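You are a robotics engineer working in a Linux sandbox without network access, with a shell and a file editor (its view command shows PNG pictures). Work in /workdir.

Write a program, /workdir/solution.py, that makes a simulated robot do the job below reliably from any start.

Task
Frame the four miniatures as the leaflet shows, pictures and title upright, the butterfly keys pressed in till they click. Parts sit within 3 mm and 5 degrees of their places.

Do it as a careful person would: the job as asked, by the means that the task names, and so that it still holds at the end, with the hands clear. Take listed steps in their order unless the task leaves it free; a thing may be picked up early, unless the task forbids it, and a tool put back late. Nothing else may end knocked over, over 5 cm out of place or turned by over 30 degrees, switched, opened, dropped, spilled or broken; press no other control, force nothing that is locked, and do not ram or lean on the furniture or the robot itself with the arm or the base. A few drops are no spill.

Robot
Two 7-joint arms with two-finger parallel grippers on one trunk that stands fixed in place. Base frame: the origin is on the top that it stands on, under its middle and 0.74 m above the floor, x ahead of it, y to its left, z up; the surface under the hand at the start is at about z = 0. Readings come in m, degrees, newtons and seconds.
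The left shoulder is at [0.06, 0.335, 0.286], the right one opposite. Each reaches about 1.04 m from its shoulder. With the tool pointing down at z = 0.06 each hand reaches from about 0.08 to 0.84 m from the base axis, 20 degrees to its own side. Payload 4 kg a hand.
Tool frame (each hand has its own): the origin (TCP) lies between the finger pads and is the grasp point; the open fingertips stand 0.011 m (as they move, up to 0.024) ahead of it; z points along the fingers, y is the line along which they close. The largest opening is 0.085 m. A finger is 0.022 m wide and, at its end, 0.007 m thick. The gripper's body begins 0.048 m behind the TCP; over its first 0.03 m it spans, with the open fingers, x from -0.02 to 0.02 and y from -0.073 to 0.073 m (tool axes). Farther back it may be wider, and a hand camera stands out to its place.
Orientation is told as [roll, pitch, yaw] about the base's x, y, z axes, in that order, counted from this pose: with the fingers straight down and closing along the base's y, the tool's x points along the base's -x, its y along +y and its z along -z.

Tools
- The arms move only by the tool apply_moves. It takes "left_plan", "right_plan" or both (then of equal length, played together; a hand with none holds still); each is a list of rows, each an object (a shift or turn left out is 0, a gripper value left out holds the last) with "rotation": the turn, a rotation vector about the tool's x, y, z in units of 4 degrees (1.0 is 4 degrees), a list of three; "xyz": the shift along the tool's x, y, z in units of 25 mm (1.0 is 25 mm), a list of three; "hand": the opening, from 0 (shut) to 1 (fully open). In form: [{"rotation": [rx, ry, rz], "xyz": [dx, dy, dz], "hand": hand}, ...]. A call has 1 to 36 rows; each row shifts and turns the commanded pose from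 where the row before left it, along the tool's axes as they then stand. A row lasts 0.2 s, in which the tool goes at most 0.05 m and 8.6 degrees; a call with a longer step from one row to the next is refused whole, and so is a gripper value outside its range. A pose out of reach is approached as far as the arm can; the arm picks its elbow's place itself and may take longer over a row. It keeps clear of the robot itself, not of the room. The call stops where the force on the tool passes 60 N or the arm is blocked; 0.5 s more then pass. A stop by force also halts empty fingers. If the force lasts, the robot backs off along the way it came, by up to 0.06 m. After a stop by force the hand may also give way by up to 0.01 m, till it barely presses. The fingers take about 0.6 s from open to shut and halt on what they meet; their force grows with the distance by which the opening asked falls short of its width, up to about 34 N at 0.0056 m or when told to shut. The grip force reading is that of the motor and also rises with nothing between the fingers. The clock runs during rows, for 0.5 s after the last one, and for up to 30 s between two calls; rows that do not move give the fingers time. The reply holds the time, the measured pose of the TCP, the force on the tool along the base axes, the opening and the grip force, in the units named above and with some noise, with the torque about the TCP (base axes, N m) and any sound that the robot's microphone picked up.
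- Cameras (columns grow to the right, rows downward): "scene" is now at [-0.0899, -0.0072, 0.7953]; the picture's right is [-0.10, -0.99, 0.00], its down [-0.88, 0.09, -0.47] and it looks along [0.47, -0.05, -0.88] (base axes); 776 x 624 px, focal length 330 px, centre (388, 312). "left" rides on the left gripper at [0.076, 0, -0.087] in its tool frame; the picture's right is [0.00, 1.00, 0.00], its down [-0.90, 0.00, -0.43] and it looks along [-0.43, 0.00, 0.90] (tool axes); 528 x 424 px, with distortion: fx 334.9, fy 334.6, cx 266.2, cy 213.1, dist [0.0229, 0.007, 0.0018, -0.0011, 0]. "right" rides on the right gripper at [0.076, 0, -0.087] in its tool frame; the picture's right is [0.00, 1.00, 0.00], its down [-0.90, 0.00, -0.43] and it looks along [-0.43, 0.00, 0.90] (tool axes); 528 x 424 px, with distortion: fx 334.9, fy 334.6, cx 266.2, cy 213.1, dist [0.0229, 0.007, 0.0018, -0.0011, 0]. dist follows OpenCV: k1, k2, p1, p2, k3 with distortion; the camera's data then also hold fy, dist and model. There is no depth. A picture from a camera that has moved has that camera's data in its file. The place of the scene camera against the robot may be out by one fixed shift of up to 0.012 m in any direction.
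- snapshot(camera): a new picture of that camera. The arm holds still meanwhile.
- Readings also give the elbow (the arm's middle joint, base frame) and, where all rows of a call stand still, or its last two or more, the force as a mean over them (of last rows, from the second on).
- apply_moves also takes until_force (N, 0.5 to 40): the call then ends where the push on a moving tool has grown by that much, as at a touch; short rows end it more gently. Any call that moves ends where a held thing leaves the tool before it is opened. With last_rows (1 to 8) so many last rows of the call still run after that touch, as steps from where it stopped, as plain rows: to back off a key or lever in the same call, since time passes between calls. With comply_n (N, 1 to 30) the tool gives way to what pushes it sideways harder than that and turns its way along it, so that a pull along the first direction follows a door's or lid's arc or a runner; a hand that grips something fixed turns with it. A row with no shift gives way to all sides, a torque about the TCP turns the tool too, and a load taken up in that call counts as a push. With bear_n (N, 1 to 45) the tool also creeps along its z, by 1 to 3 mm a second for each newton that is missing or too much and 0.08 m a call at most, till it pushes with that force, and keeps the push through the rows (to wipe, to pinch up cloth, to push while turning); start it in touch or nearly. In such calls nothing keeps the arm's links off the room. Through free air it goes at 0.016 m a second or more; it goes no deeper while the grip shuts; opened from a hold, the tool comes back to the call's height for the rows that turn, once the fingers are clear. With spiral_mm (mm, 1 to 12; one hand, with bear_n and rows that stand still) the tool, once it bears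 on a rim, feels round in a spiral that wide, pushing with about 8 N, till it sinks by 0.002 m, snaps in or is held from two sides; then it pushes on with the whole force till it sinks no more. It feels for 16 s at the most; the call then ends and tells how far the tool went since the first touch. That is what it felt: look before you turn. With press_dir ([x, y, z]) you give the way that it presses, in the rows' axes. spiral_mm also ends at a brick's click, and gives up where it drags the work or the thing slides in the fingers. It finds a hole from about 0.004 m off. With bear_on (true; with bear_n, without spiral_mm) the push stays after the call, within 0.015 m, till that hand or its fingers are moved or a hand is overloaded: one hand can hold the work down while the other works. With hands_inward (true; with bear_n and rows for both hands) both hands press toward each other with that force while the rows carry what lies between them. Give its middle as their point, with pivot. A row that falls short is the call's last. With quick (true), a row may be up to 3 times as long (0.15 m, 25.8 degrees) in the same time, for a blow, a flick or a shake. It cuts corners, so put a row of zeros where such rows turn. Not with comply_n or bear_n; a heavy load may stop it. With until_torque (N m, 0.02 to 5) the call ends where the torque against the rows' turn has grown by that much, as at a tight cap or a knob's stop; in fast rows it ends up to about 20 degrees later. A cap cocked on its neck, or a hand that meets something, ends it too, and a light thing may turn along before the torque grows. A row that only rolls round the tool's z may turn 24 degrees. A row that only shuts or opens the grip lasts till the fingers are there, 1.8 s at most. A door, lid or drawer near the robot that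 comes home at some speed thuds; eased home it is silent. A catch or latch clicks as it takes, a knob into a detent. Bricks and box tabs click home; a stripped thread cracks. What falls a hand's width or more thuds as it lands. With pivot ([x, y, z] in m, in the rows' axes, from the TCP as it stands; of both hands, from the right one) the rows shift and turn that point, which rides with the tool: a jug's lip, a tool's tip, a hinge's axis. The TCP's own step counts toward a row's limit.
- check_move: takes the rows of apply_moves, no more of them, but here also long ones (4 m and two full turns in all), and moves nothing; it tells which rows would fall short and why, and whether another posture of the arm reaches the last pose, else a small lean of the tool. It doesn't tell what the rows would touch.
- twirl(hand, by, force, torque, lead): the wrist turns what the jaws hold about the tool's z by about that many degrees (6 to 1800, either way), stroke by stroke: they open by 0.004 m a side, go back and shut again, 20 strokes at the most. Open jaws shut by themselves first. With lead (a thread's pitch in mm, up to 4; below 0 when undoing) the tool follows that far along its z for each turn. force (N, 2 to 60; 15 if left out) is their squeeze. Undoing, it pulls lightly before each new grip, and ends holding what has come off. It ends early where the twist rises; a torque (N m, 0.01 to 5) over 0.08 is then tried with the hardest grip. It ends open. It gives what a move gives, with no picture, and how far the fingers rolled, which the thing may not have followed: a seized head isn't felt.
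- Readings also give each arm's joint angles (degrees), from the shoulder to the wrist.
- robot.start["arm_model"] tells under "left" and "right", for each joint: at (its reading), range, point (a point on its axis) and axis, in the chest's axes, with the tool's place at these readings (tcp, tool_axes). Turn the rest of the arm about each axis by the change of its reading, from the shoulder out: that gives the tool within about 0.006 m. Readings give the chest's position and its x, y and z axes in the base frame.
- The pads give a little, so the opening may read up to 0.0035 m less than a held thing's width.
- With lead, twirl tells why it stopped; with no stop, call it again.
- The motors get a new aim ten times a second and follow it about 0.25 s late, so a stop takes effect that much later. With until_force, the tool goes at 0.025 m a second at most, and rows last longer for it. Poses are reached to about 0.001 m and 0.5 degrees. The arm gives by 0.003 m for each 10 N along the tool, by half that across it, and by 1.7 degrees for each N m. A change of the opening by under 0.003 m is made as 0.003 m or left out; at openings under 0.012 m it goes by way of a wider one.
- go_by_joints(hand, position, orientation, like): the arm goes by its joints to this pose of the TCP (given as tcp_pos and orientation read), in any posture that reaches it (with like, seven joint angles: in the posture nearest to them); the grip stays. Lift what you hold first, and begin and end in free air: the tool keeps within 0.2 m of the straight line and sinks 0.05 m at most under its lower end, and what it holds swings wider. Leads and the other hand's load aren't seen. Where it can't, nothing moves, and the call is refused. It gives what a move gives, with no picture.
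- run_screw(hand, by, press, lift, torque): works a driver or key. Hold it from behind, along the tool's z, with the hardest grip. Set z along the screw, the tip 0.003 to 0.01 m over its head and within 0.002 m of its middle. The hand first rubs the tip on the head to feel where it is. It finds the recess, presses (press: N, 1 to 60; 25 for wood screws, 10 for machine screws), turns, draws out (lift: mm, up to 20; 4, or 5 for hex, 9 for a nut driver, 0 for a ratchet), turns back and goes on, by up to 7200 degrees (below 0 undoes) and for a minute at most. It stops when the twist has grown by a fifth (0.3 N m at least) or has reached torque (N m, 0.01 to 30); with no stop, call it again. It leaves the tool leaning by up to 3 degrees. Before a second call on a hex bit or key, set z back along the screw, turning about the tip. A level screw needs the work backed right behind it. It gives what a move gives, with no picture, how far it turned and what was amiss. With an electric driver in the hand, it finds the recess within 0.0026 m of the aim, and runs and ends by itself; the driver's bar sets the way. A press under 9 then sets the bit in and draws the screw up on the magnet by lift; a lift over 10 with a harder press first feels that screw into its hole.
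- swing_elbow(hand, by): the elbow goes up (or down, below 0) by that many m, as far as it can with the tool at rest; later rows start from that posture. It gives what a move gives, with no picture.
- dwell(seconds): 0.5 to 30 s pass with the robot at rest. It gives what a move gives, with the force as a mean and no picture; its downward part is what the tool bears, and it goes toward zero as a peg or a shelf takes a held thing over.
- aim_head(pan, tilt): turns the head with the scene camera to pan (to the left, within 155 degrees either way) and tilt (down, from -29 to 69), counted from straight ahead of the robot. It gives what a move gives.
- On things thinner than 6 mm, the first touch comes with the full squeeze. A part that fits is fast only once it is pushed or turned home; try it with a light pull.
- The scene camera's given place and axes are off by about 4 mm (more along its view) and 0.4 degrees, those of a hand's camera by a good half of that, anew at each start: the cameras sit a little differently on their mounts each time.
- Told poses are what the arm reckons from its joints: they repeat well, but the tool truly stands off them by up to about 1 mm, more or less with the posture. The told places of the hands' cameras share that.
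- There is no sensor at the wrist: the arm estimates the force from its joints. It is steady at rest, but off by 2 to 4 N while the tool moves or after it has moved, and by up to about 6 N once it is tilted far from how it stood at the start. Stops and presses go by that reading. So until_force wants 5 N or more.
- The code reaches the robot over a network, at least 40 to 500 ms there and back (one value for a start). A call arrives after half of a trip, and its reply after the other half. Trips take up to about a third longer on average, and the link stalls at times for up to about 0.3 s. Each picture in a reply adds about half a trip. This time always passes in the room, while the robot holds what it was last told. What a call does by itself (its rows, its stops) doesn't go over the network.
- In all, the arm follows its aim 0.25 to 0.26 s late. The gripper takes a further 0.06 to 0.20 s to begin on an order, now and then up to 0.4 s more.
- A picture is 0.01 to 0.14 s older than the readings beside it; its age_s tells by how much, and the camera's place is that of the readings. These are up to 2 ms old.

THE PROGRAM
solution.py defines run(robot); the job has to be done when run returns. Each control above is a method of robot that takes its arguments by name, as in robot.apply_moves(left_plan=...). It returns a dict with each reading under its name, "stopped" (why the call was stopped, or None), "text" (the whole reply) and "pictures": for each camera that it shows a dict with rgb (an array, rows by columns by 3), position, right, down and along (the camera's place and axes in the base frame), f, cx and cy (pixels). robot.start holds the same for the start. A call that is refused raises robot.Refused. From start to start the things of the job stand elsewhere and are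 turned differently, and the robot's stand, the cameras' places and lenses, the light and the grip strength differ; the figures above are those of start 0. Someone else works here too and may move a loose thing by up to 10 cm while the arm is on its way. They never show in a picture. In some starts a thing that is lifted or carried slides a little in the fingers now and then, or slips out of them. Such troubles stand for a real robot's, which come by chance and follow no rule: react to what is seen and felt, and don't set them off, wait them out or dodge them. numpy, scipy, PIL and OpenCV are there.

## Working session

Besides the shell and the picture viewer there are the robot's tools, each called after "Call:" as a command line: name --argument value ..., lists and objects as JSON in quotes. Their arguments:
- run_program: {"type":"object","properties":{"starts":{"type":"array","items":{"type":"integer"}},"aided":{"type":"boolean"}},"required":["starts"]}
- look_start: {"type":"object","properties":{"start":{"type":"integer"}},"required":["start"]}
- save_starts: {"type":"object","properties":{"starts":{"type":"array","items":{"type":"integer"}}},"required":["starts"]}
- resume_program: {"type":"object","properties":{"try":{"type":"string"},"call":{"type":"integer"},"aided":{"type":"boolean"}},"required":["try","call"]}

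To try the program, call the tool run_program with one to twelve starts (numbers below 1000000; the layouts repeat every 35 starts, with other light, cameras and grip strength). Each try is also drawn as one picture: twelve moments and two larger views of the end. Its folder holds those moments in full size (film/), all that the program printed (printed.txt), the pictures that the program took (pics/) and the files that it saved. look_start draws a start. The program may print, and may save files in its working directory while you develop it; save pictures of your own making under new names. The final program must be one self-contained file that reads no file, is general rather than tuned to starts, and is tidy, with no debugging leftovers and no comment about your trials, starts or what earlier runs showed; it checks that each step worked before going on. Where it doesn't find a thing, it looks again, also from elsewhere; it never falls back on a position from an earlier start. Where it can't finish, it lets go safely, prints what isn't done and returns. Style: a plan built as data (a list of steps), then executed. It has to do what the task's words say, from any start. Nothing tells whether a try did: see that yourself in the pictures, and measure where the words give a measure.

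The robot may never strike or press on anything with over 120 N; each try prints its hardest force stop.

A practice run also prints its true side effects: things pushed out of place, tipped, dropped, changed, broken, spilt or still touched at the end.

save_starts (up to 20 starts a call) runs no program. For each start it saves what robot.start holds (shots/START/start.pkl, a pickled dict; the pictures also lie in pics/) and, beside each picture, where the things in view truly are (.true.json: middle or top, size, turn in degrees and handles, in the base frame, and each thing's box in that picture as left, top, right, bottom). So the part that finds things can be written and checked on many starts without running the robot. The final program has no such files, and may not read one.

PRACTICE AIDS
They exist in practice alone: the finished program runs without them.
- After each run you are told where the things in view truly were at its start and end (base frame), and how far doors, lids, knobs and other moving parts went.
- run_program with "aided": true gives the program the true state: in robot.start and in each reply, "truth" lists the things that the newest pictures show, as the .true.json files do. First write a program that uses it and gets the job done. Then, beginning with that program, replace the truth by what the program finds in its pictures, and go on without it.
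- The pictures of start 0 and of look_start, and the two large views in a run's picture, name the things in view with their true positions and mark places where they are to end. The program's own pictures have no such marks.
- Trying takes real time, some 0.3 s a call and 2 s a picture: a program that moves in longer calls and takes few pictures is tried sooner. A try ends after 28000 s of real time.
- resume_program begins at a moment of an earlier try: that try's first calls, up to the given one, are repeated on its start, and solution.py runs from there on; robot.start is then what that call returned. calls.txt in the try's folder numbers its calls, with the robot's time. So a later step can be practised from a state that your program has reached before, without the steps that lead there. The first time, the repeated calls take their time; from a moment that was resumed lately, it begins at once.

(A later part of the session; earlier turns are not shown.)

```bash
cd /workdir && cat parts/a_geometry.py parts/b_shapes.py parts/c_vision.py
```

```text
"""Frames the four miniatures: pictures, mouldings, butterfly keys and title plate.

Lengths are in mm and angles in degrees; a pose is a 4 x 4 matrix in the robot's base frame.
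A part's own frame has its origin under its middle, x along its length and y towards the top
of its picture or title.  The board's frame has its origin on the middle of the frame back and
y towards the leaflet; the bench's frame lies straight under it.
"""
import contextlib
import itertools
import math
from dataclasses import dataclass, replace

import cv2
import numpy as np
from scipy.optimize import least_squares, linear_sum_assignment
from scipy.sparse.csgraph import dijkstra
from scipy.spatial.transform import Rotation


# ---------------------------------------------------------------- poses

def pose(x=0.0, y=0.0, z=0.0, roll=0.0, pitch=0.0, yaw=0.0):
    sr, sp, sy = (math.sin(math.radians(a)) for a in (roll, pitch, yaw))
    cr, cp, cy = (math.cos(math.radians(a)) for a in (roll, pitch, yaw))
    return np.array([[cy * cp, cy * sp * sr - sy * cr, cy * sp * cr + sy * sr, x],
                     [sy * cp, sy * sp * sr + cy * cr, sy * sp * cr - cy * sr, y],
                     [-sp, cp * sr, cp * cr, z],
                     [0.0, 0.0, 0.0, 1.0]])


def inv(T):
    out = np.eye(4)
    out[:3, :3] = T[:3, :3].T
    out[:3, 3] = -T[:3, :3].T @ T[:3, 3]
    return out


def carry(T, points):
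    return np.asarray(points, float) @ T[:3, :3].T + T[:3, 3]


def raised(T, height):
    return pose(z=height) @ T


def quarter_turns(T):
    return [T @ pose(yaw=turn) for turn in (0, 90, 180, 270)]


def yaw_of(T):
    return math.degrees(math.atan2(T[1, 0], T[0, 0]))


def lean_of(T):
    return math.degrees(math.acos(np.clip(T[2, 2], -1, 1)))


def turn_between(A, B):
    """The rotation vector, in A's axes, that takes A's orientation to B's."""
    return np.degrees(Rotation.from_matrix(A[:3, :3].T @ B[:3, :3]).as_rotvec())


def apart(A, B):
    """Distance and angle between two poses."""
    return np.linalg.norm(A[:3, 3] - B[:3, 3]), np.linalg.norm(turn_between(A, B))


def between(A, B, share):
    out = np.eye(4)
    out[:3, :3] = A[:3, :3] @ Rotation.from_rotvec(np.radians(turn_between(A, B)) * share).as_matrix()
    out[:3, 3] = A[:3, 3] + (B[:3, 3] - A[:3, 3]) * share
    return out


def nearest_on(path, point):
    """The pose on a chain of poses that lies nearest to a point."""
    poses = [between(A, B, share) for A, B in zip(path, path[1:]) for share in np.linspace(0, 1, 13)]
    return min(poses, key=lambda T: math.dist(T[:3, 3], point))


def box(xs, ys, zs):
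    return np.array(list(itertools.product(xs, ys, zs)), float)


def rectangle(length, width):
    return np.array([(-1, -1), (1, -1), (1, 1), (-1, 1)]) * (length / 2, width / 2)


# ---------------------------------------------------------------- shapes

class Prism:
    """An upright solid with a counter-clockwise outline, seen by its edges.

    Its foot may be smaller than its top by `chamfer`.  `profile` gives an uneven top as (distances
    from the middle, heights)."""

    def __init__(self, outline, height, spacing, foot_weight=0.3, chamfer=0.0, profile=None, most=200):
        self.outline, self.height, self.foot_weight = np.array(outline, float), height, foot_weight
        self.half = abs(self.outline).max(axis=0)
        self.radius = np.linalg.norm(self.outline, axis=1).max()
        points, along = [], []
        for a, b in zip(self.outline, np.roll(self.outline, -1, axis=0)):
            length = np.linalg.norm(b - a)
            for s in np.linspace(1.3, length - 1.3, min(most, max(2, round(length / spacing)))):
                x, y = a + (b - a) * s / length
                points.append([x, y, np.interp(abs(x), *profile) if profile else height])
                along.append([*((b - a) / length), 0.0])
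        self.points, self.along = np.array(points), np.array(along)
        self.outward = np.cross(self.along, (0, 0, 1))
        self.feet = self.points * (1, 1, 0) - chamfer * self.outward
        hull = cv2.convexHull(self.outline.astype(np.float32))
        self.exposed = np.array([cv2.pointPolygonTest(hull, (p[0], p[1]), True) < 3.2 for p in points])
        self.corners = np.array([(x, y, z) for x, y in hull[:, 0] for z in (0, height)])
        grid = box(*(np.arange(-half, half, max(1.5, self.radius / 25)) for half in self.half), [height])
        self.face = grid[self.depth(grid) > 1.2]

    def depth(self, points):
        """How far inside the outline each point lies; below zero outside."""
        contour = self.outline.astype(np.float32)
        return np.array([cv2.pointPolygonTest(contour, (p[0], p[1]), True) for p in points])

    def edges(self, eye):
        """Points, directions and weights of the edges that show from `eye`."""
        sight = eye - self.points
        side_px = 335 * self.height * (sight * self.outward).sum(axis=1) / (sight ** 2).sum(axis=1)
        foot = (side_px > 3) & self.exposed & (self.foot_weight > 0)
        weight = np.where((side_px > 0.5) & (side_px <= 3), 0.3, 1.0)
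        return (np.vstack([self.points, self.feet[foot]]), np.vstack([self.along, self.along[foot]]),
                np.concatenate([weight, np.full(foot.sum(), self.foot_weight)]))


class Round:
    """A peg or pin, given as rings of (radius, height) and seen by its silhouette."""

    def __init__(self, *rings):
        self.rings = np.array(rings, float)
        angles = np.radians(np.arange(0, 360, 22.5))
        self.outward = np.column_stack([np.cos(angles), np.sin(angles)])

    def edges(self, eye):
        shear = self.outward @ (-eye[:2] / eye[2])
        ring = self.rings[np.argmax(self.rings[:, 0] + np.outer(shear, self.rings[:, 1]), axis=1)]
        along = np.column_stack([-self.outward[:, 1], self.outward[:, 0], np.zeros(len(ring))])
        return np.column_stack([self.outward * ring[:, :1], ring[:, 1]]), along, np.ones(len(ring))


class Group:
    """Several shapes, each with its pose."""

    def __init__(self, members):
        self.members = list(members)

    def edges(self, eye):
        found = [(T, *shape.edges(carry(inv(T), eye))) for shape, T in self.members]
        return (np.vstack([carry(T, points) for T, points, _, _ in found]),
                np.vstack([along @ T[:3, :3].T for T, _, along, _ in found]),
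                np.concatenate([weight for _, _, _, weight in found]))


def mirrored(right_half):
    return list(right_half) + [(-x, y) for x, y in reversed(right_half)]


def butterfly(length, width, waist):
    upper = [(length / 2, width / 2), (0, waist / 2), (-length / 2, width / 2)]
    return upper + [(-x, -y) for x, y in upper]


MINIATURE = Prism(rectangle(56, 56), 12, 3.0)
MOULDING = Prism(mirrored([(111.4, -16), (98.7, -3.3), (93.0, -13.1), (83.5, -3.8), (93.4, 2.0), (79.4, 16)]), 22, 3.0)
MOULDING_ON_SHORT_SIDE = Prism(rectangle(222.8, 22), 32, 3.0)
MOULDING_ON_LONG_SIDE = Prism(rectangle(222.8, 22), 32, 3.0, profile=((79.4, 111.4), (32, 0)))
MOULDING_TOP = Prism(MOULDING.outline, 22, 1.5, foot_weight=0)
KEY = Prism(butterfly(22, 12.3, 6.0), 13, 1.2, chamfer=0.7)
KEY_UPSIDE_DOWN = Prism(butterfly(20.6, 10.8, 4.7), 13, 1.2, chamfer=-0.7)
KEY_ON_SIDE = Prism(rectangle(22, 12.8), 12.4, 1.2, foot_weight=0, profile=((0, 11), (9.3, 12.4)))
KEY_ON_END = Prism(rectangle(12.6, 12.6), 22, 1.0, foot_weight=0)
RECESS = Prism(butterfly(23, 13.4, 7), 9.5, 1.0, foot_weight=0)
PLATE = Prism(rectangle(76, 18), 9, 2.0)
PLATE_ON_SIDE = Prism(rectangle(76, 9), 18, 2.0, foot_weight=0.6)
JIG_BASE = Prism(rectangle(259, 259), 6, 6.0, foot_weight=0)
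JIG_RIM = Prism(rectangle(241.6, 241.6), 12, 6.0, foot_weight=0)
BOARD = Prism(rectangle(224, 224), 15, 6.0, foot_weight=0)
LEAFLET_FOOT = Prism(rectangle(420, 24), 0, 8.0)
LEAFLET = np.array([(x, -12 + 142 * up, 265 * up) for x in np.linspace(-210, 210, 22) for up in np.linspace(0, 1, 16)])
PEG = Round((3, 0), (3, 7), (2, 9))
PEGS = [side @ pose(x, -96) for side in quarter_turns(pose()) for x in (-50, 50)]
PINS = [(Round((1.5, 31)), pose(x)) for x in (-31, 31)]
HOLES = Group((Round((2.5, PLATE.height)), T) for _, T in PINS)
# What is measured of a part in the fingers stresses the features that fix it along the jaws.
IN_HAND = {MINIATURE: MINIATURE,
           MOULDING: Prism(MOULDING.outline, 22, 1.5, most=50),
           KEY: Prism(KEY.outline, 13, 1.2, foot_weight=1, chamfer=0.7),
           PLATE: Group([(PLATE, pose()), (HOLES, pose())])}

# A colour is one or more ranges of log(R/G), log(B/G) and log(G), each counted from the bench's own colour.
ANY = (-9, 9)
GLARE = ((0.05, 0.50), (-1.1, 0.14), (0.06, 9))
COLOURS = {
    'green': [((-9, -0.10), (-9, -0.28), ANY)],
    'yellow': [((0.10, 0.60), (-9, -0.80), (-0.1, 9)), ((0.0, 0.2), (-9, -0.5), (0.03, 9))],
    'red': [((0.72, 9), (-9, 0.15), ANY)],
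    'blue': [((-9, 0.10), (0.25, 9), (-1.0, 9))],
    'dark wood': [((0.24, 0.85), (-0.32, 0.30), (-9, -0.12))],
    'pale wood': [((0.15, 0.48), (-0.40, 0.02), (-0.15, 9)), ((0.2, 0.45), (-0.40, -0.12), (-0.35, 9)), GLARE],
    'brass': [((0.17, 0.55), (-1.1, -0.30), (-0.55, 9)), GLARE],
    'black': [((-0.1, 0.35), (-0.1, 0.5), (-9, -0.45))],
    'paper': [((0.04, 0.35), (0.0, 0.35), (-0.05, 9))],
}


# ---------------------------------------------------------------- seeing

def told_pose(picture):
    T = pose(*(1000 * np.array(picture['position'])))
    T[:3, :3] = Rotation.from_matrix(np.array([picture['right'], picture['down'], picture['along']]).T).as_matrix()
    return T


class View:
    """One picture and the pose of the camera that took it."""

    def __init__(self, picture, camera):
        self.pose = camera
        self.focal = np.array([picture['f'], picture.get('fy', picture['f'])])
        self.centre = np.array([picture['cx'], picture['cy']])
        self.dist = picture.get('dist', (0, 0, 0, 0, 0))
        self.image = np.asarray(picture['rgb'], np.float32)
        self.free = np.zeros(self.image.shape[:2], np.uint8)
        self.free[3:-3, 3:-3] = 1
        red, green, blue = np.moveaxis(np.log(cv2.GaussianBlur(self.image, (0, 0), 0.7) + 4), 2, 0)
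        tones = np.dstack([red - green, blue - green, green])
        self.tones = tones - self.bench_tone(tones[::4, ::4].reshape(-1, 3))

    @staticmethod
    def bench_tone(tones):
        """The commonest greenish colour in the picture."""
        greenness = -tones[:, 0] - tones[:, 1]
        tones = tones[(greenness > 0.2) & (greenness < 0.62) & (tones[:, 2] > 4.0)]
        if len(tones) < 50:
            return np.array([-0.14, -0.2, 5.0], np.float32)
        counts, a, b = np.histogram2d(tones[:, 0], tones[:, 1], bins=50, range=[(-0.6, 0.4), (-0.7, 0.3)])
        i, j = np.unravel_index(cv2.GaussianBlur(counts, (0, 0), 1).argmax(), counts.shape)
        near = np.hypot(tones[:, 0] - a[i] - 0.01, tones[:, 1] - b[j] - 0.01) < 0.06
        return np.median(tones[near], axis=0)

    def pixels(self, points):
        """Where points given in the camera's frame show."""
        depth = np.maximum(points[..., 2], 1.0)
        x, y = np.clip(points[..., 0] / depth, -3, 3), np.clip(points[..., 1] / depth, -3, 3)
        k1, k2, p1, p2, k3 = self.dist
        r2 = x * x + y * y
        gain = 1 + r2 * (k1 + r2 * (k2 + r2 * k3))
        return np.stack([x * gain + 2 * p1 * x * y + p2 * (r2 + 2 * x * x),
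                         y * gain + 2 * p2 * x * y + p1 * (r2 + 2 * y * y)], axis=-1) * self.focal + self.centre

    def project(self, points):
        return self.pixels(carry(inv(self.pose), points))

    @staticmethod
    def sample(image, pixels, mode=cv2.INTER_LINEAR):
        grid = pixels.astype(np.float32)
        if grid.ndim == 2:
            return cv2.remap(image, grid[None], None, mode)[0]
        return cv2.remap(image, grid, None, mode)

    def shows(self, pixels):
        return self.sample(self.free, pixels, cv2.INTER_NEAREST) > 0

    def hide(self, points, margin=3):
        """Marks what the convex hull of these points covers as not to be used."""
        points = carry(inv(self.pose), points)
        ahead = points[abs(points[:, :2]).max(axis=1) < 3 * points[:, 2]]
        if len(ahead):
            hull = cv2.convexHull(self.pixels(ahead).round().astype(np.int32))
            cv2.fillConvexPoly(self.free, hull, 0)
            cv2.polylines(self.free, [hull], True, 0, 2 * margin)

    def coloured(self, colour, pixels):
        """How well the picture has this colour at these pixels, from 0 to 1."""
        tones = self.sample(self.tones, pixels)
        inside = [np.minimum(tones - low, high - tones).min(axis=-1)
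                  for low, high in np.swapaxes(COLOURS[colour], 1, 2)]
        return np.clip(np.max(inside, axis=0) / 0.08 + 0.5, 0, 1)

    def brightness(self, T, xs, ys, z):
        """The picture's brightness on a grid in the frame T; rows follow ys."""
        grid = box(xs, ys, [z]).reshape(len(xs), len(ys), 3).swapaxes(0, 1)
        return self.sample(self.image, self.project(carry(T, grid))).mean(axis=-1)

    def trace(self, shape, T, reach):
        """Finds the edges of a shape with pose T in the camera's frame, up to `reach` pixels off."""
        points, along, weight = shape.edges(inv(T)[:3, 3])
        at = self.pixels(carry(T, points))
        tangent = self.pixels(carry(T, points + 0.1 * along)) - at
        tangent /= np.linalg.norm(tangent, axis=1, keepdims=True) + 1e-9
        normal = tangent[:, ::-1] * (1, -1)
        keep = self.shows(at)
        if not keep.any():
            return points[keep], normal[keep], at[keep], weight[keep], weight[keep], 0.0
        seen = weight[keep].sum() / weight.sum()
        points, weight, at, tangent, normal = (v[keep] for v in (points, weight, at, tangent, normal))
        offsets = np.arange(-reach - 1, reach + 1.1, 0.5)
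        line = at[:, None] + offsets[:, None] * normal[:, None]
        profile = sum(self.sample(self.image, line + s * tangent[:, None], cv2.INTER_CUBIC) for s in (-1, 0, 1)) / 3
        slope = np.sqrt(((profile[:, 2:] - profile[:, :-2]) ** 2).mean(axis=2))
        before, middle, after = slope[:, :-2], slope[:, 1:-1], slope[:, 2:]
        offsets = offsets[2:-2]
        peaks = np.where((middle >= before) & (middle > after), middle, 0)
        rows = np.arange(len(points))
        best = np.argmax(np.sqrt(peaks) * np.exp(-0.5 * (offsets / reach) ** 2), axis=1)
        before, middle, after = before[rows, best], middle[rows, best], after[rows, best]
        curvature = np.minimum(before - 2 * middle + after, -1e-6)
        shift = offsets[best] + np.clip(0.25 * (before - after) / curvature, -0.25, 0.25)
        contrast = peaks[rows, best] / (profile.mean(axis=(1, 2)) + 30)
        return points, normal, at + shift[:, None] * normal, weight, np.clip((contrast - 0.02) / 0.04, 0, 1), seen


@dataclass
class Sighting:
    pose: np.ndarray
    support: float = 0.0    # share of the visible edges that the picture has
    seen: float = 0.0       # share of the edges that is visible


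def fit_edges(views, shape, guess, sigma, x):
    """Moves the shape by x = (shift, turn), expected within `sigma` of zero, onto its edges."""
    starts = [inv(view.pose) @ guess for view in views]
    for reach in (4, 2.5, 1.5, 1.5):
        traces = [view.trace(shape, start @ pose(*x), reach) for view, start in zip(views, starts)]
        weight, strength = (np.concatenate([trace[i] for trace in traces]) for i in (3, 4))
        if len(weight) < 8:
            return Sighting(guess)

        def misses(x):
            return np.concatenate([((view.pixels(carry(start @ pose(*x), points)) - found) * normal).sum(axis=1)
                                   for view, start, (points, normal, found, *_) in zip(views, starts, traces)])

        miss = misses(x)
        slopes = np.column_stack([(misses(x + 0.01 * step) - miss) / 0.01 for step in np.eye(6)])
        change = np.zeros(6)
        for scale in (reach, reach / 2, reach / 3, reach / 3):
            w = 200 * weight / weight.sum() * strength / (1 + ((miss + slopes @ change) / scale) ** 2) ** 2
            change = np.linalg.solve(slopes.T @ (slopes * w[:, None]) + np.diag(sigma ** -2),
                                     -slopes.T @ (miss * w) - x / sigma ** 2)
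        x = x + change
    support = (weight * strength * np.exp(-0.5 * (misses(x) / 0.7) ** 2)).sum() / weight.sum()
    return Sighting(guess @ pose(*x), support, np.mean([trace[5] for trace in traces]))


# How far a fit may stray from its guess: shifts along, then turns about, x, y and z.
LYING = (20, 20, 0.05, 0.02, 0.02, 20)
ASKEW = (20, 20, 15, 15, 15, 20)


def refine(views, shape, guess, sigma=LYING, rings=(2,), heights=(0,)):
    """The best edge fit that is found from the guess and from rings of starts round it."""
    shifts = [(0, 0)] + [(radius * math.cos(a), radius * math.sin(a)) for radius in rings
                         for a in np.linspace(0, 2 * math.pi, max(6, round(1.5 * radius)), endpoint=False)]
    fits = [fit_edges(views, shape, guess, np.array(sigma, float), np.array([x, y, z, 0, 0, 0.0]))
            for x, y in shifts for z in heights]
    return max(fits, key=lambda sighting: sighting.support)


def colour_share(view, prism, colour, T):
    pixels = view.project(carry(T, prism.face))
    shown = view.shows(pixels)
    return float(view.coloured(colour, pixels)[shown].mean()) if shown.any() else 0.0


def weakest_side(view, prism, T):
    """The support that the picture gives to the least supported visible side of a prism."""
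    local = inv(view.pose) @ T
    points, normal, found, weight, strength, _ = view.trace(prism, local, 2)
    misses = ((view.pixels(carry(local, points)) - found) * normal).sum(axis=1)
    agreement = strength * np.exp(-0.5 * misses ** 2)
    across = points[:, :2] / prism.half
    side = np.argmax(np.hstack([across, -across]), axis=1)
    return min((np.average(agreement[side == i], weights=weight[side == i])
                for i in range(4) if (side == i).sum() > 3), default=0)


def stencil(prism, yaw, step, size):
    """What the top of a prism looks like to `sweep`: edge directions, its face and a ring round it."""
    T, out = pose(yaw=yaw), np.zeros((size, size, 4), np.float32)
    cells = np.round(carry(T, prism.points)[:, :2] / step).astype(int) + size // 2
    normal = prism.outward @ T[:3, :3].T
    angle = 2 * np.arctan2(normal[:, 1], normal[:, 0])
    np.add.at(out, (cells[:, 1], cells[:, 0], 0), np.cos(angle) / len(cells))
    np.add.at(out, (cells[:, 1], cells[:, 0], 1), np.sin(angle) / len(cells))
    ring = (prism.points + 14 * prism.outward)[prism.exposed]
    for channel, points in ((2, prism.face), (3, ring)):
        cells = np.round(carry(T, points)[:, :2] / step).astype(int) + size // 2
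        np.add.at(out, (cells[:, 1], cells[:, 0], channel), 1 / len(cells))
    return out


def sweep(view, prism, colour, middle, half, step, yaws, count=1):
    """The likeliest poses, with scores, of a prism that lies within `half` of the pose `middle`, turned by `yaws`."""
    pad = math.ceil((prism.radius + 15) / step)
    xs, ys = (step * np.arange(-reach - pad, reach + pad + 1) for reach in np.round(np.divide(half, step)))
    pixels = view.project(carry(middle, np.dstack([*np.meshgrid(xs, ys), np.full((len(ys), len(xs)), prism.height)])))
    shown = view.shows(pixels)
    image = np.log(view.sample(cv2.GaussianBlur(view.image, (0, 0), 0.8), pixels) + 20)
    gx, gy = (cv2.Sobel(image, cv2.CV_32F, i, 1 - i) / 8 for i in (1, 0))
    scale = shown / ((gx * gx + gy * gy).sum(axis=2) + 0.06 ** 2)
    tint = view.coloured(colour, pixels) * shown
    features = np.dstack([(gx * gx - gy * gy).sum(axis=2) * scale, 2 * (gx * gy).sum(axis=2) * scale,
                          0.7 * tint, -0.5 * tint]).astype(np.float32)
    scores = np.array([cv2.matchTemplate(features, stencil(prism, yaw, step, 2 * pad + 1), cv2.TM_CCORR)
                       for yaw in yaws])
    scores *= cv2.dilate(tint, np.ones((9, 9)))[pad:-pad, pad:-pad] > 0.5
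    found = []
    for _ in range(count):
        k, j, i = np.unravel_index(scores.argmax(), scores.shape)
        T = pose(xs[i + pad], ys[j + pad], yaw=yaws[k])
        found.append((float(scores[k, j, i]), middle @ T))
        taken = np.zeros(scores.shape[1:], np.uint8)
        hull = cv2.convexHull(((carry(T, prism.corners)[:, :2] - (xs[pad], ys[pad])) / step).round().astype(np.int32))
        cv2.fillConvexPoly(taken, hull, 1)
        cv2.polylines(taken, [hull], True, 1, round(2 * (prism.half.min() + 4) / step))
        scores[:, taken > 0] = -1
    return found
```

```bash
cd /workdir && cat parts/d_arms.py parts/e_kinds.py
```

```text
# ---------------------------------------------------------------- the arms

HANDS = ('left', 'right')
SIDE = {'left': 1, 'right': -1}
JOINT_SIGNS = {'left': np.array([-1, 1, 1, 1, 1, 1, 1]), 'right': np.array([1, 1, -1, 1, -1, 1, -1])}
UPPER_ARM, FOREARM, WRIST_TO_TCP = 420.8, 314.4, 309.5
JOINT_LOW = np.array([-165, 5, -165, 13, -165, 8, -165])
JOINT_HIGH = np.array([165, 120, 165, 141, 165, 112, 165])
SWIVELS = (20, 0, 40, -20, 60, -40)
# Stops tried beside a blocked way: how far above it, and which share of the way towards the frame.
DETOURS = ((8, 0), (60, 0), (8, 0.4), (140, 0), (60, 0.7), (240, 0), (140, 0.7), (330, 0.3), (200, 0.4), (200, 1))
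DOWN = pose(pitch=180)
FULL_OPENING = 85.0
SAFE_HEIGHT = 54.0


def shoulder(hand):
    return np.array([60.0, 330.0 * SIDE[hand], 286.0])


def fingertip(opening):
    """How far the fingertips stand ahead of the TCP."""
    return float(np.interp(opening, (0, 14, 32, 42, 56, 68, 85), (23.6, 24.1, 23.1, 22.0, 19.6, 16.5, 10.7)))


def finger_solids(opening):
    """The corners of both fingers' pads, backings and links in the tool's frame."""
    tip, inner = fingertip(opening), opening / 2
    blocks = ((11, 0, 7, tip - 38, tip), (8, 7, 13, tip - 38, tip - 4),
              (15, 0, 25, -60, tip - 32), (20, 8, 75, -65, tip - 50))
    return [box((-reach, reach), (side * (inner + near), side * (inner + far)), (back, front))
            for side in (1, -1) for reach, near, far, back, front in blocks]


def bend(turn, lean):
    return pose(pitch=lean, yaw=turn)[:3, :3]


def arm_at(hand, joints):
    """The elbow's place and the tool's pose at these joint angles."""
    a = joints * JOINT_SIGNS[hand]
    upper = bend(a[0], a[1])
    fore = upper @ bend(a[2], a[3])
    elbow = shoulder(hand) + UPPER_ARM * upper[:, 2]
    T = np.eye(4)
    T[:3, :3] = fore @ bend(a[4], a[5]) @ bend(a[6] + 180, 0)
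    T[:3, 3] = elbow + FOREARM * fore[:, 2] + WRIST_TO_TCP * T[:3, 2]
    return elbow, T


def joints_for(hand, T, swivel):
    """The joint angles for a tool pose with the elbow swung outward by `swivel`, or None."""
    reach = T[:3, 3] - WRIST_TO_TCP * T[:3, 2] - shoulder(hand)
    length = np.linalg.norm(reach)
    if not 200 < length < UPPER_ARM + FOREARM:
        return None
    axis = reach / length
    up = np.array([0, 0, 1]) - axis * axis[2]
    up /= np.linalg.norm(up)
    outward = SIDE[hand] * np.array([-axis[1], axis[0], 0]) / np.hypot(axis[0], axis[1])
    ahead = (UPPER_ARM ** 2 - FOREARM ** 2 + length ** 2) / (2 * length)
    swing = math.radians(swivel)
    elbow = axis * ahead + math.sqrt(UPPER_ARM ** 2 - ahead ** 2) * (up * math.cos(swing) + outward * math.sin(swing))
    angles, axes = [], np.eye(3)
    for link in (elbow, reach - elbow, T[:3, 2]):
        x, y, z = axes.T @ link
        angles += [math.degrees(math.atan2(y, x)), math.degrees(math.atan2(math.hypot(x, y), z))]
        axes = axes @ bend(*angles[-2:])
    x, y, _ = axes.T @ -T[:3, 0]
    joints = np.array(angles + [math.degrees(math.atan2(y, x))]) * JOINT_SIGNS[hand]
    return joints if np.all((joints >= JOINT_LOW) & (joints <= JOINT_HIGH)) else None


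def balls_between(a, b, radius):
    count = max(2, math.ceil(math.dist(a, b) / radius) + 1)
    return np.column_stack([np.linspace(a, b, count), np.full(count, radius)])


def moved_balls(T, balls):
    return np.column_stack([carry(T, balls[:, :3]), balls[:, 3]])


def hand_balls(opening):
    """Balls (x, y, z, radius) in the tool's frame that cover the hand, its camera and the wrist."""
    tip, inner = fingertip(opening), opening / 2
    halves = [(0, inner + 5, tip - 10, 12), (0, inner + 9, tip - 34, 17),
              (0, 42 + inner / 5, -52, 23), (42, 22, -152, 30)]
    return np.array([(x, side * y, z, radius) for x, y, z, radius in halves for side in (1, -1)]
                    + [(0, 0, -65, 30), (0, 0, -105, 42), (76, 0, -98, 28), (45, 0, -120, 25)]
                    + [(0, 0, z, 47) for z in (-155, -205, -255, -305)])


def arm_balls(hand, elbow, T, tool_balls):
    """Balls round the tool, then round the forearm and the outer part of the upper arm."""
    wrist = T[:3, 3] - WRIST_TO_TCP * T[:3, 2]
    return np.vstack([moved_balls(T, tool_balls), balls_between(wrist, elbow, 50),
                      balls_between(elbow, (elbow + 2 * shoulder(hand)) / 3, 52)])


# The camera mast, then the arms' fixed lower ends.
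TRUNK = np.vstack([balls_between((0, 0, 10), (0, 0, 70), 50), balls_between((-85, 0, 105), (48, 0, 105), 28),
                   balls_between((-10, 0, 115), (-100, 0, 770), 34), [(-95, 0, 800, 70)]]
                  + [balls for x, y, z in map(shoulder, HANDS)
                     for balls in (balls_between((x, y, 10), (x, y, 220), 50), [(x, y, z, 68)])])


def outside(*beyond):
    """The distance from a solid, given how far beyond each of its faces a point lies."""
    return np.linalg.norm(np.maximum(beyond, 0), axis=0)


class Room:
    """What an arm has to keep clear of while the other one waits."""

    def __init__(self, board, leaflet):
        self.board, self.leaflet = board, leaflet
        self.robot = dict.fromkeys(HANDS, TRUNK)
        self.parked = {hand: self.parking(hand) for hand in HANDS}

    @property
    def bench(self):
        return raised(self.board, -BOARD.height)

    def mind(self, waiting):
        """From now on each arm keeps clear of the other one at these joint angles."""
        for hand, idle in zip(HANDS, HANDS[::-1]):
            elbow, T = arm_at(idle, waiting[idle])
            self.robot[hand] = np.vstack([TRUNK, arm_balls(idle, elbow, T, hand_balls(FULL_OPENING))])

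    def parking(self, hand):
        """The pose and joint angles in which an arm waits: high, and as far out at its own side as there is room."""
        roomy = hand_balls(FULL_OPENING) + (0, 0, 0, 20)
        for outward in range(70, -21, -10):
            T = pose(*shoulder(hand)[:2], yaw=outward * SIDE[hand]) @ pose(390, 0, 370, yaw=180) @ DOWN
            if self.clearance(hand, joints_for(hand, T, 0), roomy) > 15:
                break
        return T, joints_for(hand, T, 0)

    def clearance(self, hand, joints, tool_balls, shift=0.0):
        elbow, T = arm_at(hand, joints)
        T[:3, 3] += shift
        balls = arm_balls(hand, elbow, T, tool_balls)
        centres, fixed = balls[:, :3], self.robot[hand]
        gaps = [(np.linalg.norm(centres[:, None] - fixed[:, :3], axis=2) - fixed[:, 3]).min(axis=1)]
        # Towards the shoulder the upper arm bulges, and there it is low enough to meet the leaflet.
        bulge = np.interp(np.linalg.norm(centres - shoulder(hand), axis=1), (140, 280), (42, 0))
        x, y, z = carry(inv(self.leaflet), centres).T
        gaps.append(outside(abs(x) - 210, 0.47 * z - 0.88 * (y + 12), z - 265) - bulge)
        x, y, z = carry(inv(self.board), centres).T
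        # What stands at the bench's ends and in its back corners, the wall behind it and the pinboard on that.
        gaps += [outside(670 - abs(x), z - 270), outside(530 - abs(x), 270 - y, z - 220),
                 outside(440 - y), outside(420 - y, 390 - z)]
        return (np.min(gaps, axis=0) - balls[:, 3]).min()

    def posture(self, hand, poses, tool_balls):
        """The cost and the joint angles at the first pose of the best way to reach all these poses."""
        best = (math.inf, None)
        for rank, swivel in enumerate(SWIVELS):
            cost, found = 0.5 * rank, []
            for T in poses:
                joints = joints_for(hand, T, swivel) if cost < best[0] else None
                gap = -1 if joints is None else self.clearance(hand, joints, tool_balls)
                if gap < 2:
                    break
                slack = np.minimum(joints - JOINT_LOW, JOINT_HIGH - joints) / (25, 8, 25, 12, 25, 10, 25)
                cost += 4 * max(0, 1 - gap / 25) + 1.5 * np.maximum(0, 1 - slack).sum()
                found.append(joints)
            if len(found) == len(poses) and cost < best[0]:
                best = (cost, found[0])
        return best

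    def passable(self, hand, start, goal, tool_balls):
        """Whether the arm can turn its joints evenly from one (pose, joints) to another."""
        (A, from_joints), (B, to_joints) = start, goal
        error = A[:3, 3] - arm_at(hand, from_joints)[1][:3, 3]
        bottom = [(moved_balls(T, tool_balls) @ (0, 0, 1, -1)).min() for T in (A, B)]
        room = min(12, *(self.clearance(hand, q, tool_balls, e) - 3 for q, e in ((from_joints, error), (to_joints, 0))))
        for share in np.linspace(0, 1, 4 + int(abs(to_joints - from_joints).max() / 8))[1:-1]:
            joints, shift = from_joints + (to_joints - from_joints) * share, error * (1 - share)
            T = pose(*shift) @ arm_at(hand, joints)[1]
            if ((moved_balls(T, tool_balls) @ (0, 0, 1, -1)).min() < min(SAFE_HEIGHT, min(bottom) - 3)
                    or T[2, 3] < min(A[2, 3], B[2, 3]) - 30
                    or math.dist(T[:3, 3], A[:3, 3] + (B[:3, 3] - A[:3, 3]) * share) > 140
                    or self.clearance(hand, joints, tool_balls, shift) < room):
                return False
        return True

    def detours(self, hand, start, goal, tool_balls, lift):
        """Yields free stops (pose, joints) above and beside the direct way."""
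        for share, (rise, pull) in itertools.product((0.5, 0.25, 0.75, 0, 1), DETOURS):
            direct = start[1] + (goal[1] - start[1]) * share
            T = arm_at(hand, direct)[1]
            T[2, 3] = between(start[0], goal[0], share)[2, 3] + rise + lift
            T[:2, 3] += (self.board[:2, 3] - T[:2, 3]) * pull
            options = [joints for joints in (joints_for(hand, T, swivel) for swivel in SWIVELS) if joints is not None]
            for joints in sorted(options, key=lambda joints: abs(joints - direct).sum()):
                if self.clearance(hand, joints, tool_balls) > 15:
                    yield T, joints
                    break

    def route(self, hand, start, goal, tool_balls, lift=0):
        """The stops (pose, joints) on a short free way to the goal, or None; `lift` asks for a detour that high."""
        if not lift and self.passable(hand, start, goal, tool_balls):
            return [goal]
        stops, free = [start, goal, *self.detours(hand, start, goal, tool_balls, lift)], set()
        angles = np.array([joints for _, joints in stops])
        lengths = np.linalg.norm(angles[:, None] - angles, axis=2) + 60
        blocked = (0, 1)
        while blocked:
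            lengths[blocked] = np.inf
            before, way = dijkstra(lengths, indices=0, return_predecessors=True)[1], [1]
            while way[0] > 0:
                way.insert(0, before[way[0]])
            if way[0] < 0:
                return None
            legs = list(zip(way, way[1:]))
            blocked = next(((a, b) for a, b in legs
                            if (a, b) not in free and not self.passable(hand, stops[a], stops[b], tool_balls)), None)
            free.update(legs[:legs.index(blocked)] if blocked else ())
        return [stops[index] for index in way[1:]]


# ---------------------------------------------------------------- parts and how to hold them

@dataclass(frozen=True, eq=False)
class Kind:
    name: str
    shape: Prism
    colour: str
    spins: dict             # turns of the hand about the part in which it can be gripped, with their costs
    tips: tuple             # heights of the fingertips above the part's underside, best first
    offsets: tuple          # places along the part at which it can be gripped, best first
    max_tilt: float
    period: int             # the turn after which its outline repeats
    look: tuple             # shift and turn of the tool, in its own axes, from the grip to the look
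    hover: tuple            # from the seat to where it is measured: backward, inward, up
    entry: float            # height above the seat at which it first meets the frame
    stop: float = 0.0       # height above the seat at which it is let go
    turns: tuple = (0,)     # turns in which it may sit
    tumbled: bool = False   # it has to be rolled over before it can be fitted
    roll: float = 70.0      # set down rolled this far, it tips onto its next face


MINIATURES = {colour: Kind(f'{colour} miniature', MINIATURE, colour, spins={0: 0, 90: 0, 180: 0, 270: 0},
                           tips=(5, 7.5), offsets=(0, 9, -9), max_tilt=20, period=90,
                           look=(0, 0, -95), hover=(0, 0, 55), entry=3)
              for colour in ('green', 'yellow', 'red', 'blue')}
MOULDINGS = Kind('moulding', MOULDING, 'dark wood', spins={0: 0, 180: 0},
                 tips=(8, 13), offsets=(10, 25, 45, -15), max_tilt=40, period=360,
                 look=(15, 0, -130), hover=(15, 50, 48), entry=10)
KEYS = Kind('butterfly key', KEY, 'pale wood', spins={90: 0, 270: 0, 0: 14, 180: 14},
            tips=(6, 7.5), offsets=(0,), max_tilt=20, period=180,
            look=(0, 0, -80), hover=(25, 0, 30), entry=9.5, stop=4, turns=(0, 180))
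TITLE = Kind('title plate', PLATE, 'brass', spins={0: 0, 180: 0, 90: 18, 270: 18},
             tips=(2.5,), offsets=(0, 14, -14), max_tilt=20, period=180,
             look=(0, 0, -80), hover=(35, 30, 28), entry=9)
TUMBLED_KEYS = [replace(KEYS, shape=shape, tips=(2.5, 7.5, 10.5), max_tilt=40, turns=(0,), tumbled=True)
                for shape in (KEY_UPSIDE_DOWN, KEY_ON_SIDE, KEY_ON_END)]
TUMBLED_TITLES = [replace(TITLE, shape=shape, spins={90: 0, 270: 0}, tips=tips, max_tilt=40, tumbled=True)
                  for shape, tips in ((PLATE, (1.5,)), (PLATE_ON_SIDE, (2.5, 7)))]
TUMBLED_MOULDINGS = [replace(MOULDINGS, shape=shape, tips=(17,), offsets=(0,), max_tilt=20, period=180,
                             look=(0, 95, -135, 35), tumbled=True, roll=48)
                     for shape in (MOULDING_ON_SHORT_SIDE, MOULDING_ON_LONG_SIDE)]
WAYS_TO_LIE = {kind.name: [kind] + ways for kind, ways in
               ((KEYS, TUMBLED_KEYS), (TITLE, TUMBLED_TITLES), (MOULDINGS, TUMBLED_MOULDINGS))}
# How each kind is sought from high above: the steps in place and turn, and the least score.
SURVEY = ([(MOULDINGS, 3, 4, 0.68)] + [(kind, 3, 10, 0.82) for kind in MINIATURES.values()]
          + [(TITLE, 2, 8, 0.7), (KEYS, 2, 30, 0.9)])
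TILT_COST = {0: 0, 10: 2, 20: 4, -10: 5, 30: 6, -20: 9, 40: 10}


@dataclass(eq=False)
class Part:
    """What is believed about a loose part."""
    kind: Kind
    pose: np.ndarray
    pinned: bool = None     # None until a moulding has been seen from near
    lost: bool = False      # it may lie somewhere near this pose, in any way
    sure: bool = False      # the face on which it lies has been seen from very near

    @property
    def askew(self):
        return self.pose[2, 3] > 1 or lean_of(self.pose) > 1


@dataclass
class Grasp:
    tool: np.ndarray        # the tool's pose in the part's frame
    width: float            # of the part between the fingers
    opening: float          # of the fingers as they come down
    cost: float
    hand: str = None
    turn: int = 0           # of the part in its seat
    joints: np.ndarray = None       # at the look before the grip
    stopover: np.ndarray = None     # where the part is laid down, if it cannot go straight to its seat


def rolled(kind, T):
    """A part that lies at T, rolled about its length so that it stands on an edge."""
    middle = pose(z=kind.shape.height / 2)
    R = T @ middle @ pose(roll=kind.roll) @ inv(middle)
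    return raised(R, -carry(R, kind.shape.corners)[:, 2].min())


def grip_pose(width, spin, tilt, offset, tip):
    """The tool's pose in a part's frame, with the lowest corner of the fingers at height `tip`."""
    height = tip + 11 * abs(math.sin(math.radians(tilt)))
    return pose(yaw=spin) @ pose(-offset, 0, height, pitch=tilt) @ DOWN @ pose(z=-fingertip(width))


def hand_overlap(T, width, opening, obstacles):
    """How deep the hand at pose T reaches into the bench or the (prism, pose) obstacles."""
    tip, outer = fingertip(width), opening / 2
    points = carry(T, np.vstack([box((-11, 0, 11), (-outer - 7, -width / 2 - 1, width / 2 + 1, outer + 7), [tip]),
                                 box((-8, 8), (-outer - 13, outer + 13), [tip - 4]),
                                 box((-11, 11), (-outer - 7, outer + 7), (tip - 12, tip - 24)),
                                 box((-15, 15), (-outer - 22, outer + 22), [tip - 36]),
                                 box((-20, 20), (-50, 0, 50), [-48]), box([95], (-20, 20), [-80])]))
    worst = max(0.0, 1 - points[:, 2].min())
    for prism, place in obstacles:
        if math.dist(place[:2, 3], T[:2, 3]) < prism.radius + 130:
            local = carry(inv(place), points)
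            local = local[local[:, 2] < prism.height + 1]
            worst = np.minimum(prism.depth(local) + 1.5, prism.height + 1 - local[:, 2]).max(initial=worst)
    return worst


def load_balls(kind, tool):
    """Balls in the tool's frame round a held part."""
    radius = kind.shape.height / 2
    ends = max(0, kind.shape.half[0] - radius)
    return moved_balls(inv(tool), balls_between((-ends, 0, radius), (ends, 0, radius), radius))


def seating_poses(kind, seat, tool):
    """The tool's poses where the camera sees both the held part and its seat, at the seat, and at the look after."""
    backward, inward, up = kind.hover
    T = seat @ tool
    ahead = T[:3, 0] * (1, 1, 0)
    hover = pose(*(-backward * ahead / np.linalg.norm(ahead) + inward * seat[:3, 1] + (0, 0, up))) @ T
    return [hover, T, raised(T, SAFE_HEIGHT) if kind.tumbled else T @ pose(*kind.look)]


def grips(part, obstacles, failed, anyhow):
    """The ways to grip a part, cheapest first; with `anyhow` also those that only serve to move it on the bench."""
    kind, options = part.kind, []
    offsets = kind.offsets + (-45,) * anyhow
    for spin, tilt, (rank, offset) in itertools.product(kind.spins, TILT_COST, enumerate(offsets)):
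        length, width = 2 * np.roll(kind.shape.half, spin // 90)
        tips = kind.tips if abs(tilt) <= kind.max_tilt else (2.5,) * anyhow
        if tips and abs(offset) < length / 2:
            variants = []
            for (place, tip), (narrow, gap) in itertools.product(enumerate(tips), enumerate((13, 7))):
                tool, opening = grip_pose(width, spin, tilt, offset, tip), min(width + gap, FULL_OPENING)
                overlap = hand_overlap(part.pose @ tool, width, opening, obstacles)
                repeats = sum(np.less(apart(part.pose @ tool, T), (6, 8)).all() for T in failed)
                variants.append(Grasp(tool, width, opening, kind.spins[spin] + TILT_COST[tilt] + 2 * rank + 1.5 * place
                                      + narrow + 8 * repeats + (12 + 3 * overlap) * (overlap > 0)))
            options.append(min(variants, key=lambda grasp: grasp.cost))
    return sorted(options, key=lambda grasp: grasp.cost)


def choose_grasp(room, part, options, seat, joints_now, busy):
    """The cheapest of these grips with which one hand can take the part and put it at `seat`, or None."""
    kind, best = part.kind, None
    for grasp, hand in itertools.product(options, HANDS):
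        cost = grasp.cost + 2 * (hand != busy)
        tilt, roll = np.degrees(np.arcsin((seat @ grasp.tool)[2, :2]))
        if best and cost >= best.cost or not -31 < tilt < 51 or abs(roll) > 5 and kind not in TUMBLED_MOULDINGS:
            continue
        grip, balls = part.pose @ grasp.tool, hand_balls(grasp.opening)
        pick, at_pick = room.posture(hand, [grip @ pose(*kind.look), grip, raised(grip, SAFE_HEIGHT)], balls)
        for turn in kind.turns if at_pick is not None else ():
            goal = seat @ pose(yaw=turn)
            place, at_place = room.posture(hand, seating_poses(kind, goal, grasp.tool), balls)
            if at_place is not None:
                travel = abs(at_pick - joints_now[hand]).max() + abs(at_place - at_pick).max()
                total = cost + pick + place + travel / 100
                if not best or total < best.cost:
                    best = replace(grasp, cost=total, hand=hand, turn=turn, joints=at_pick)
    return best
```

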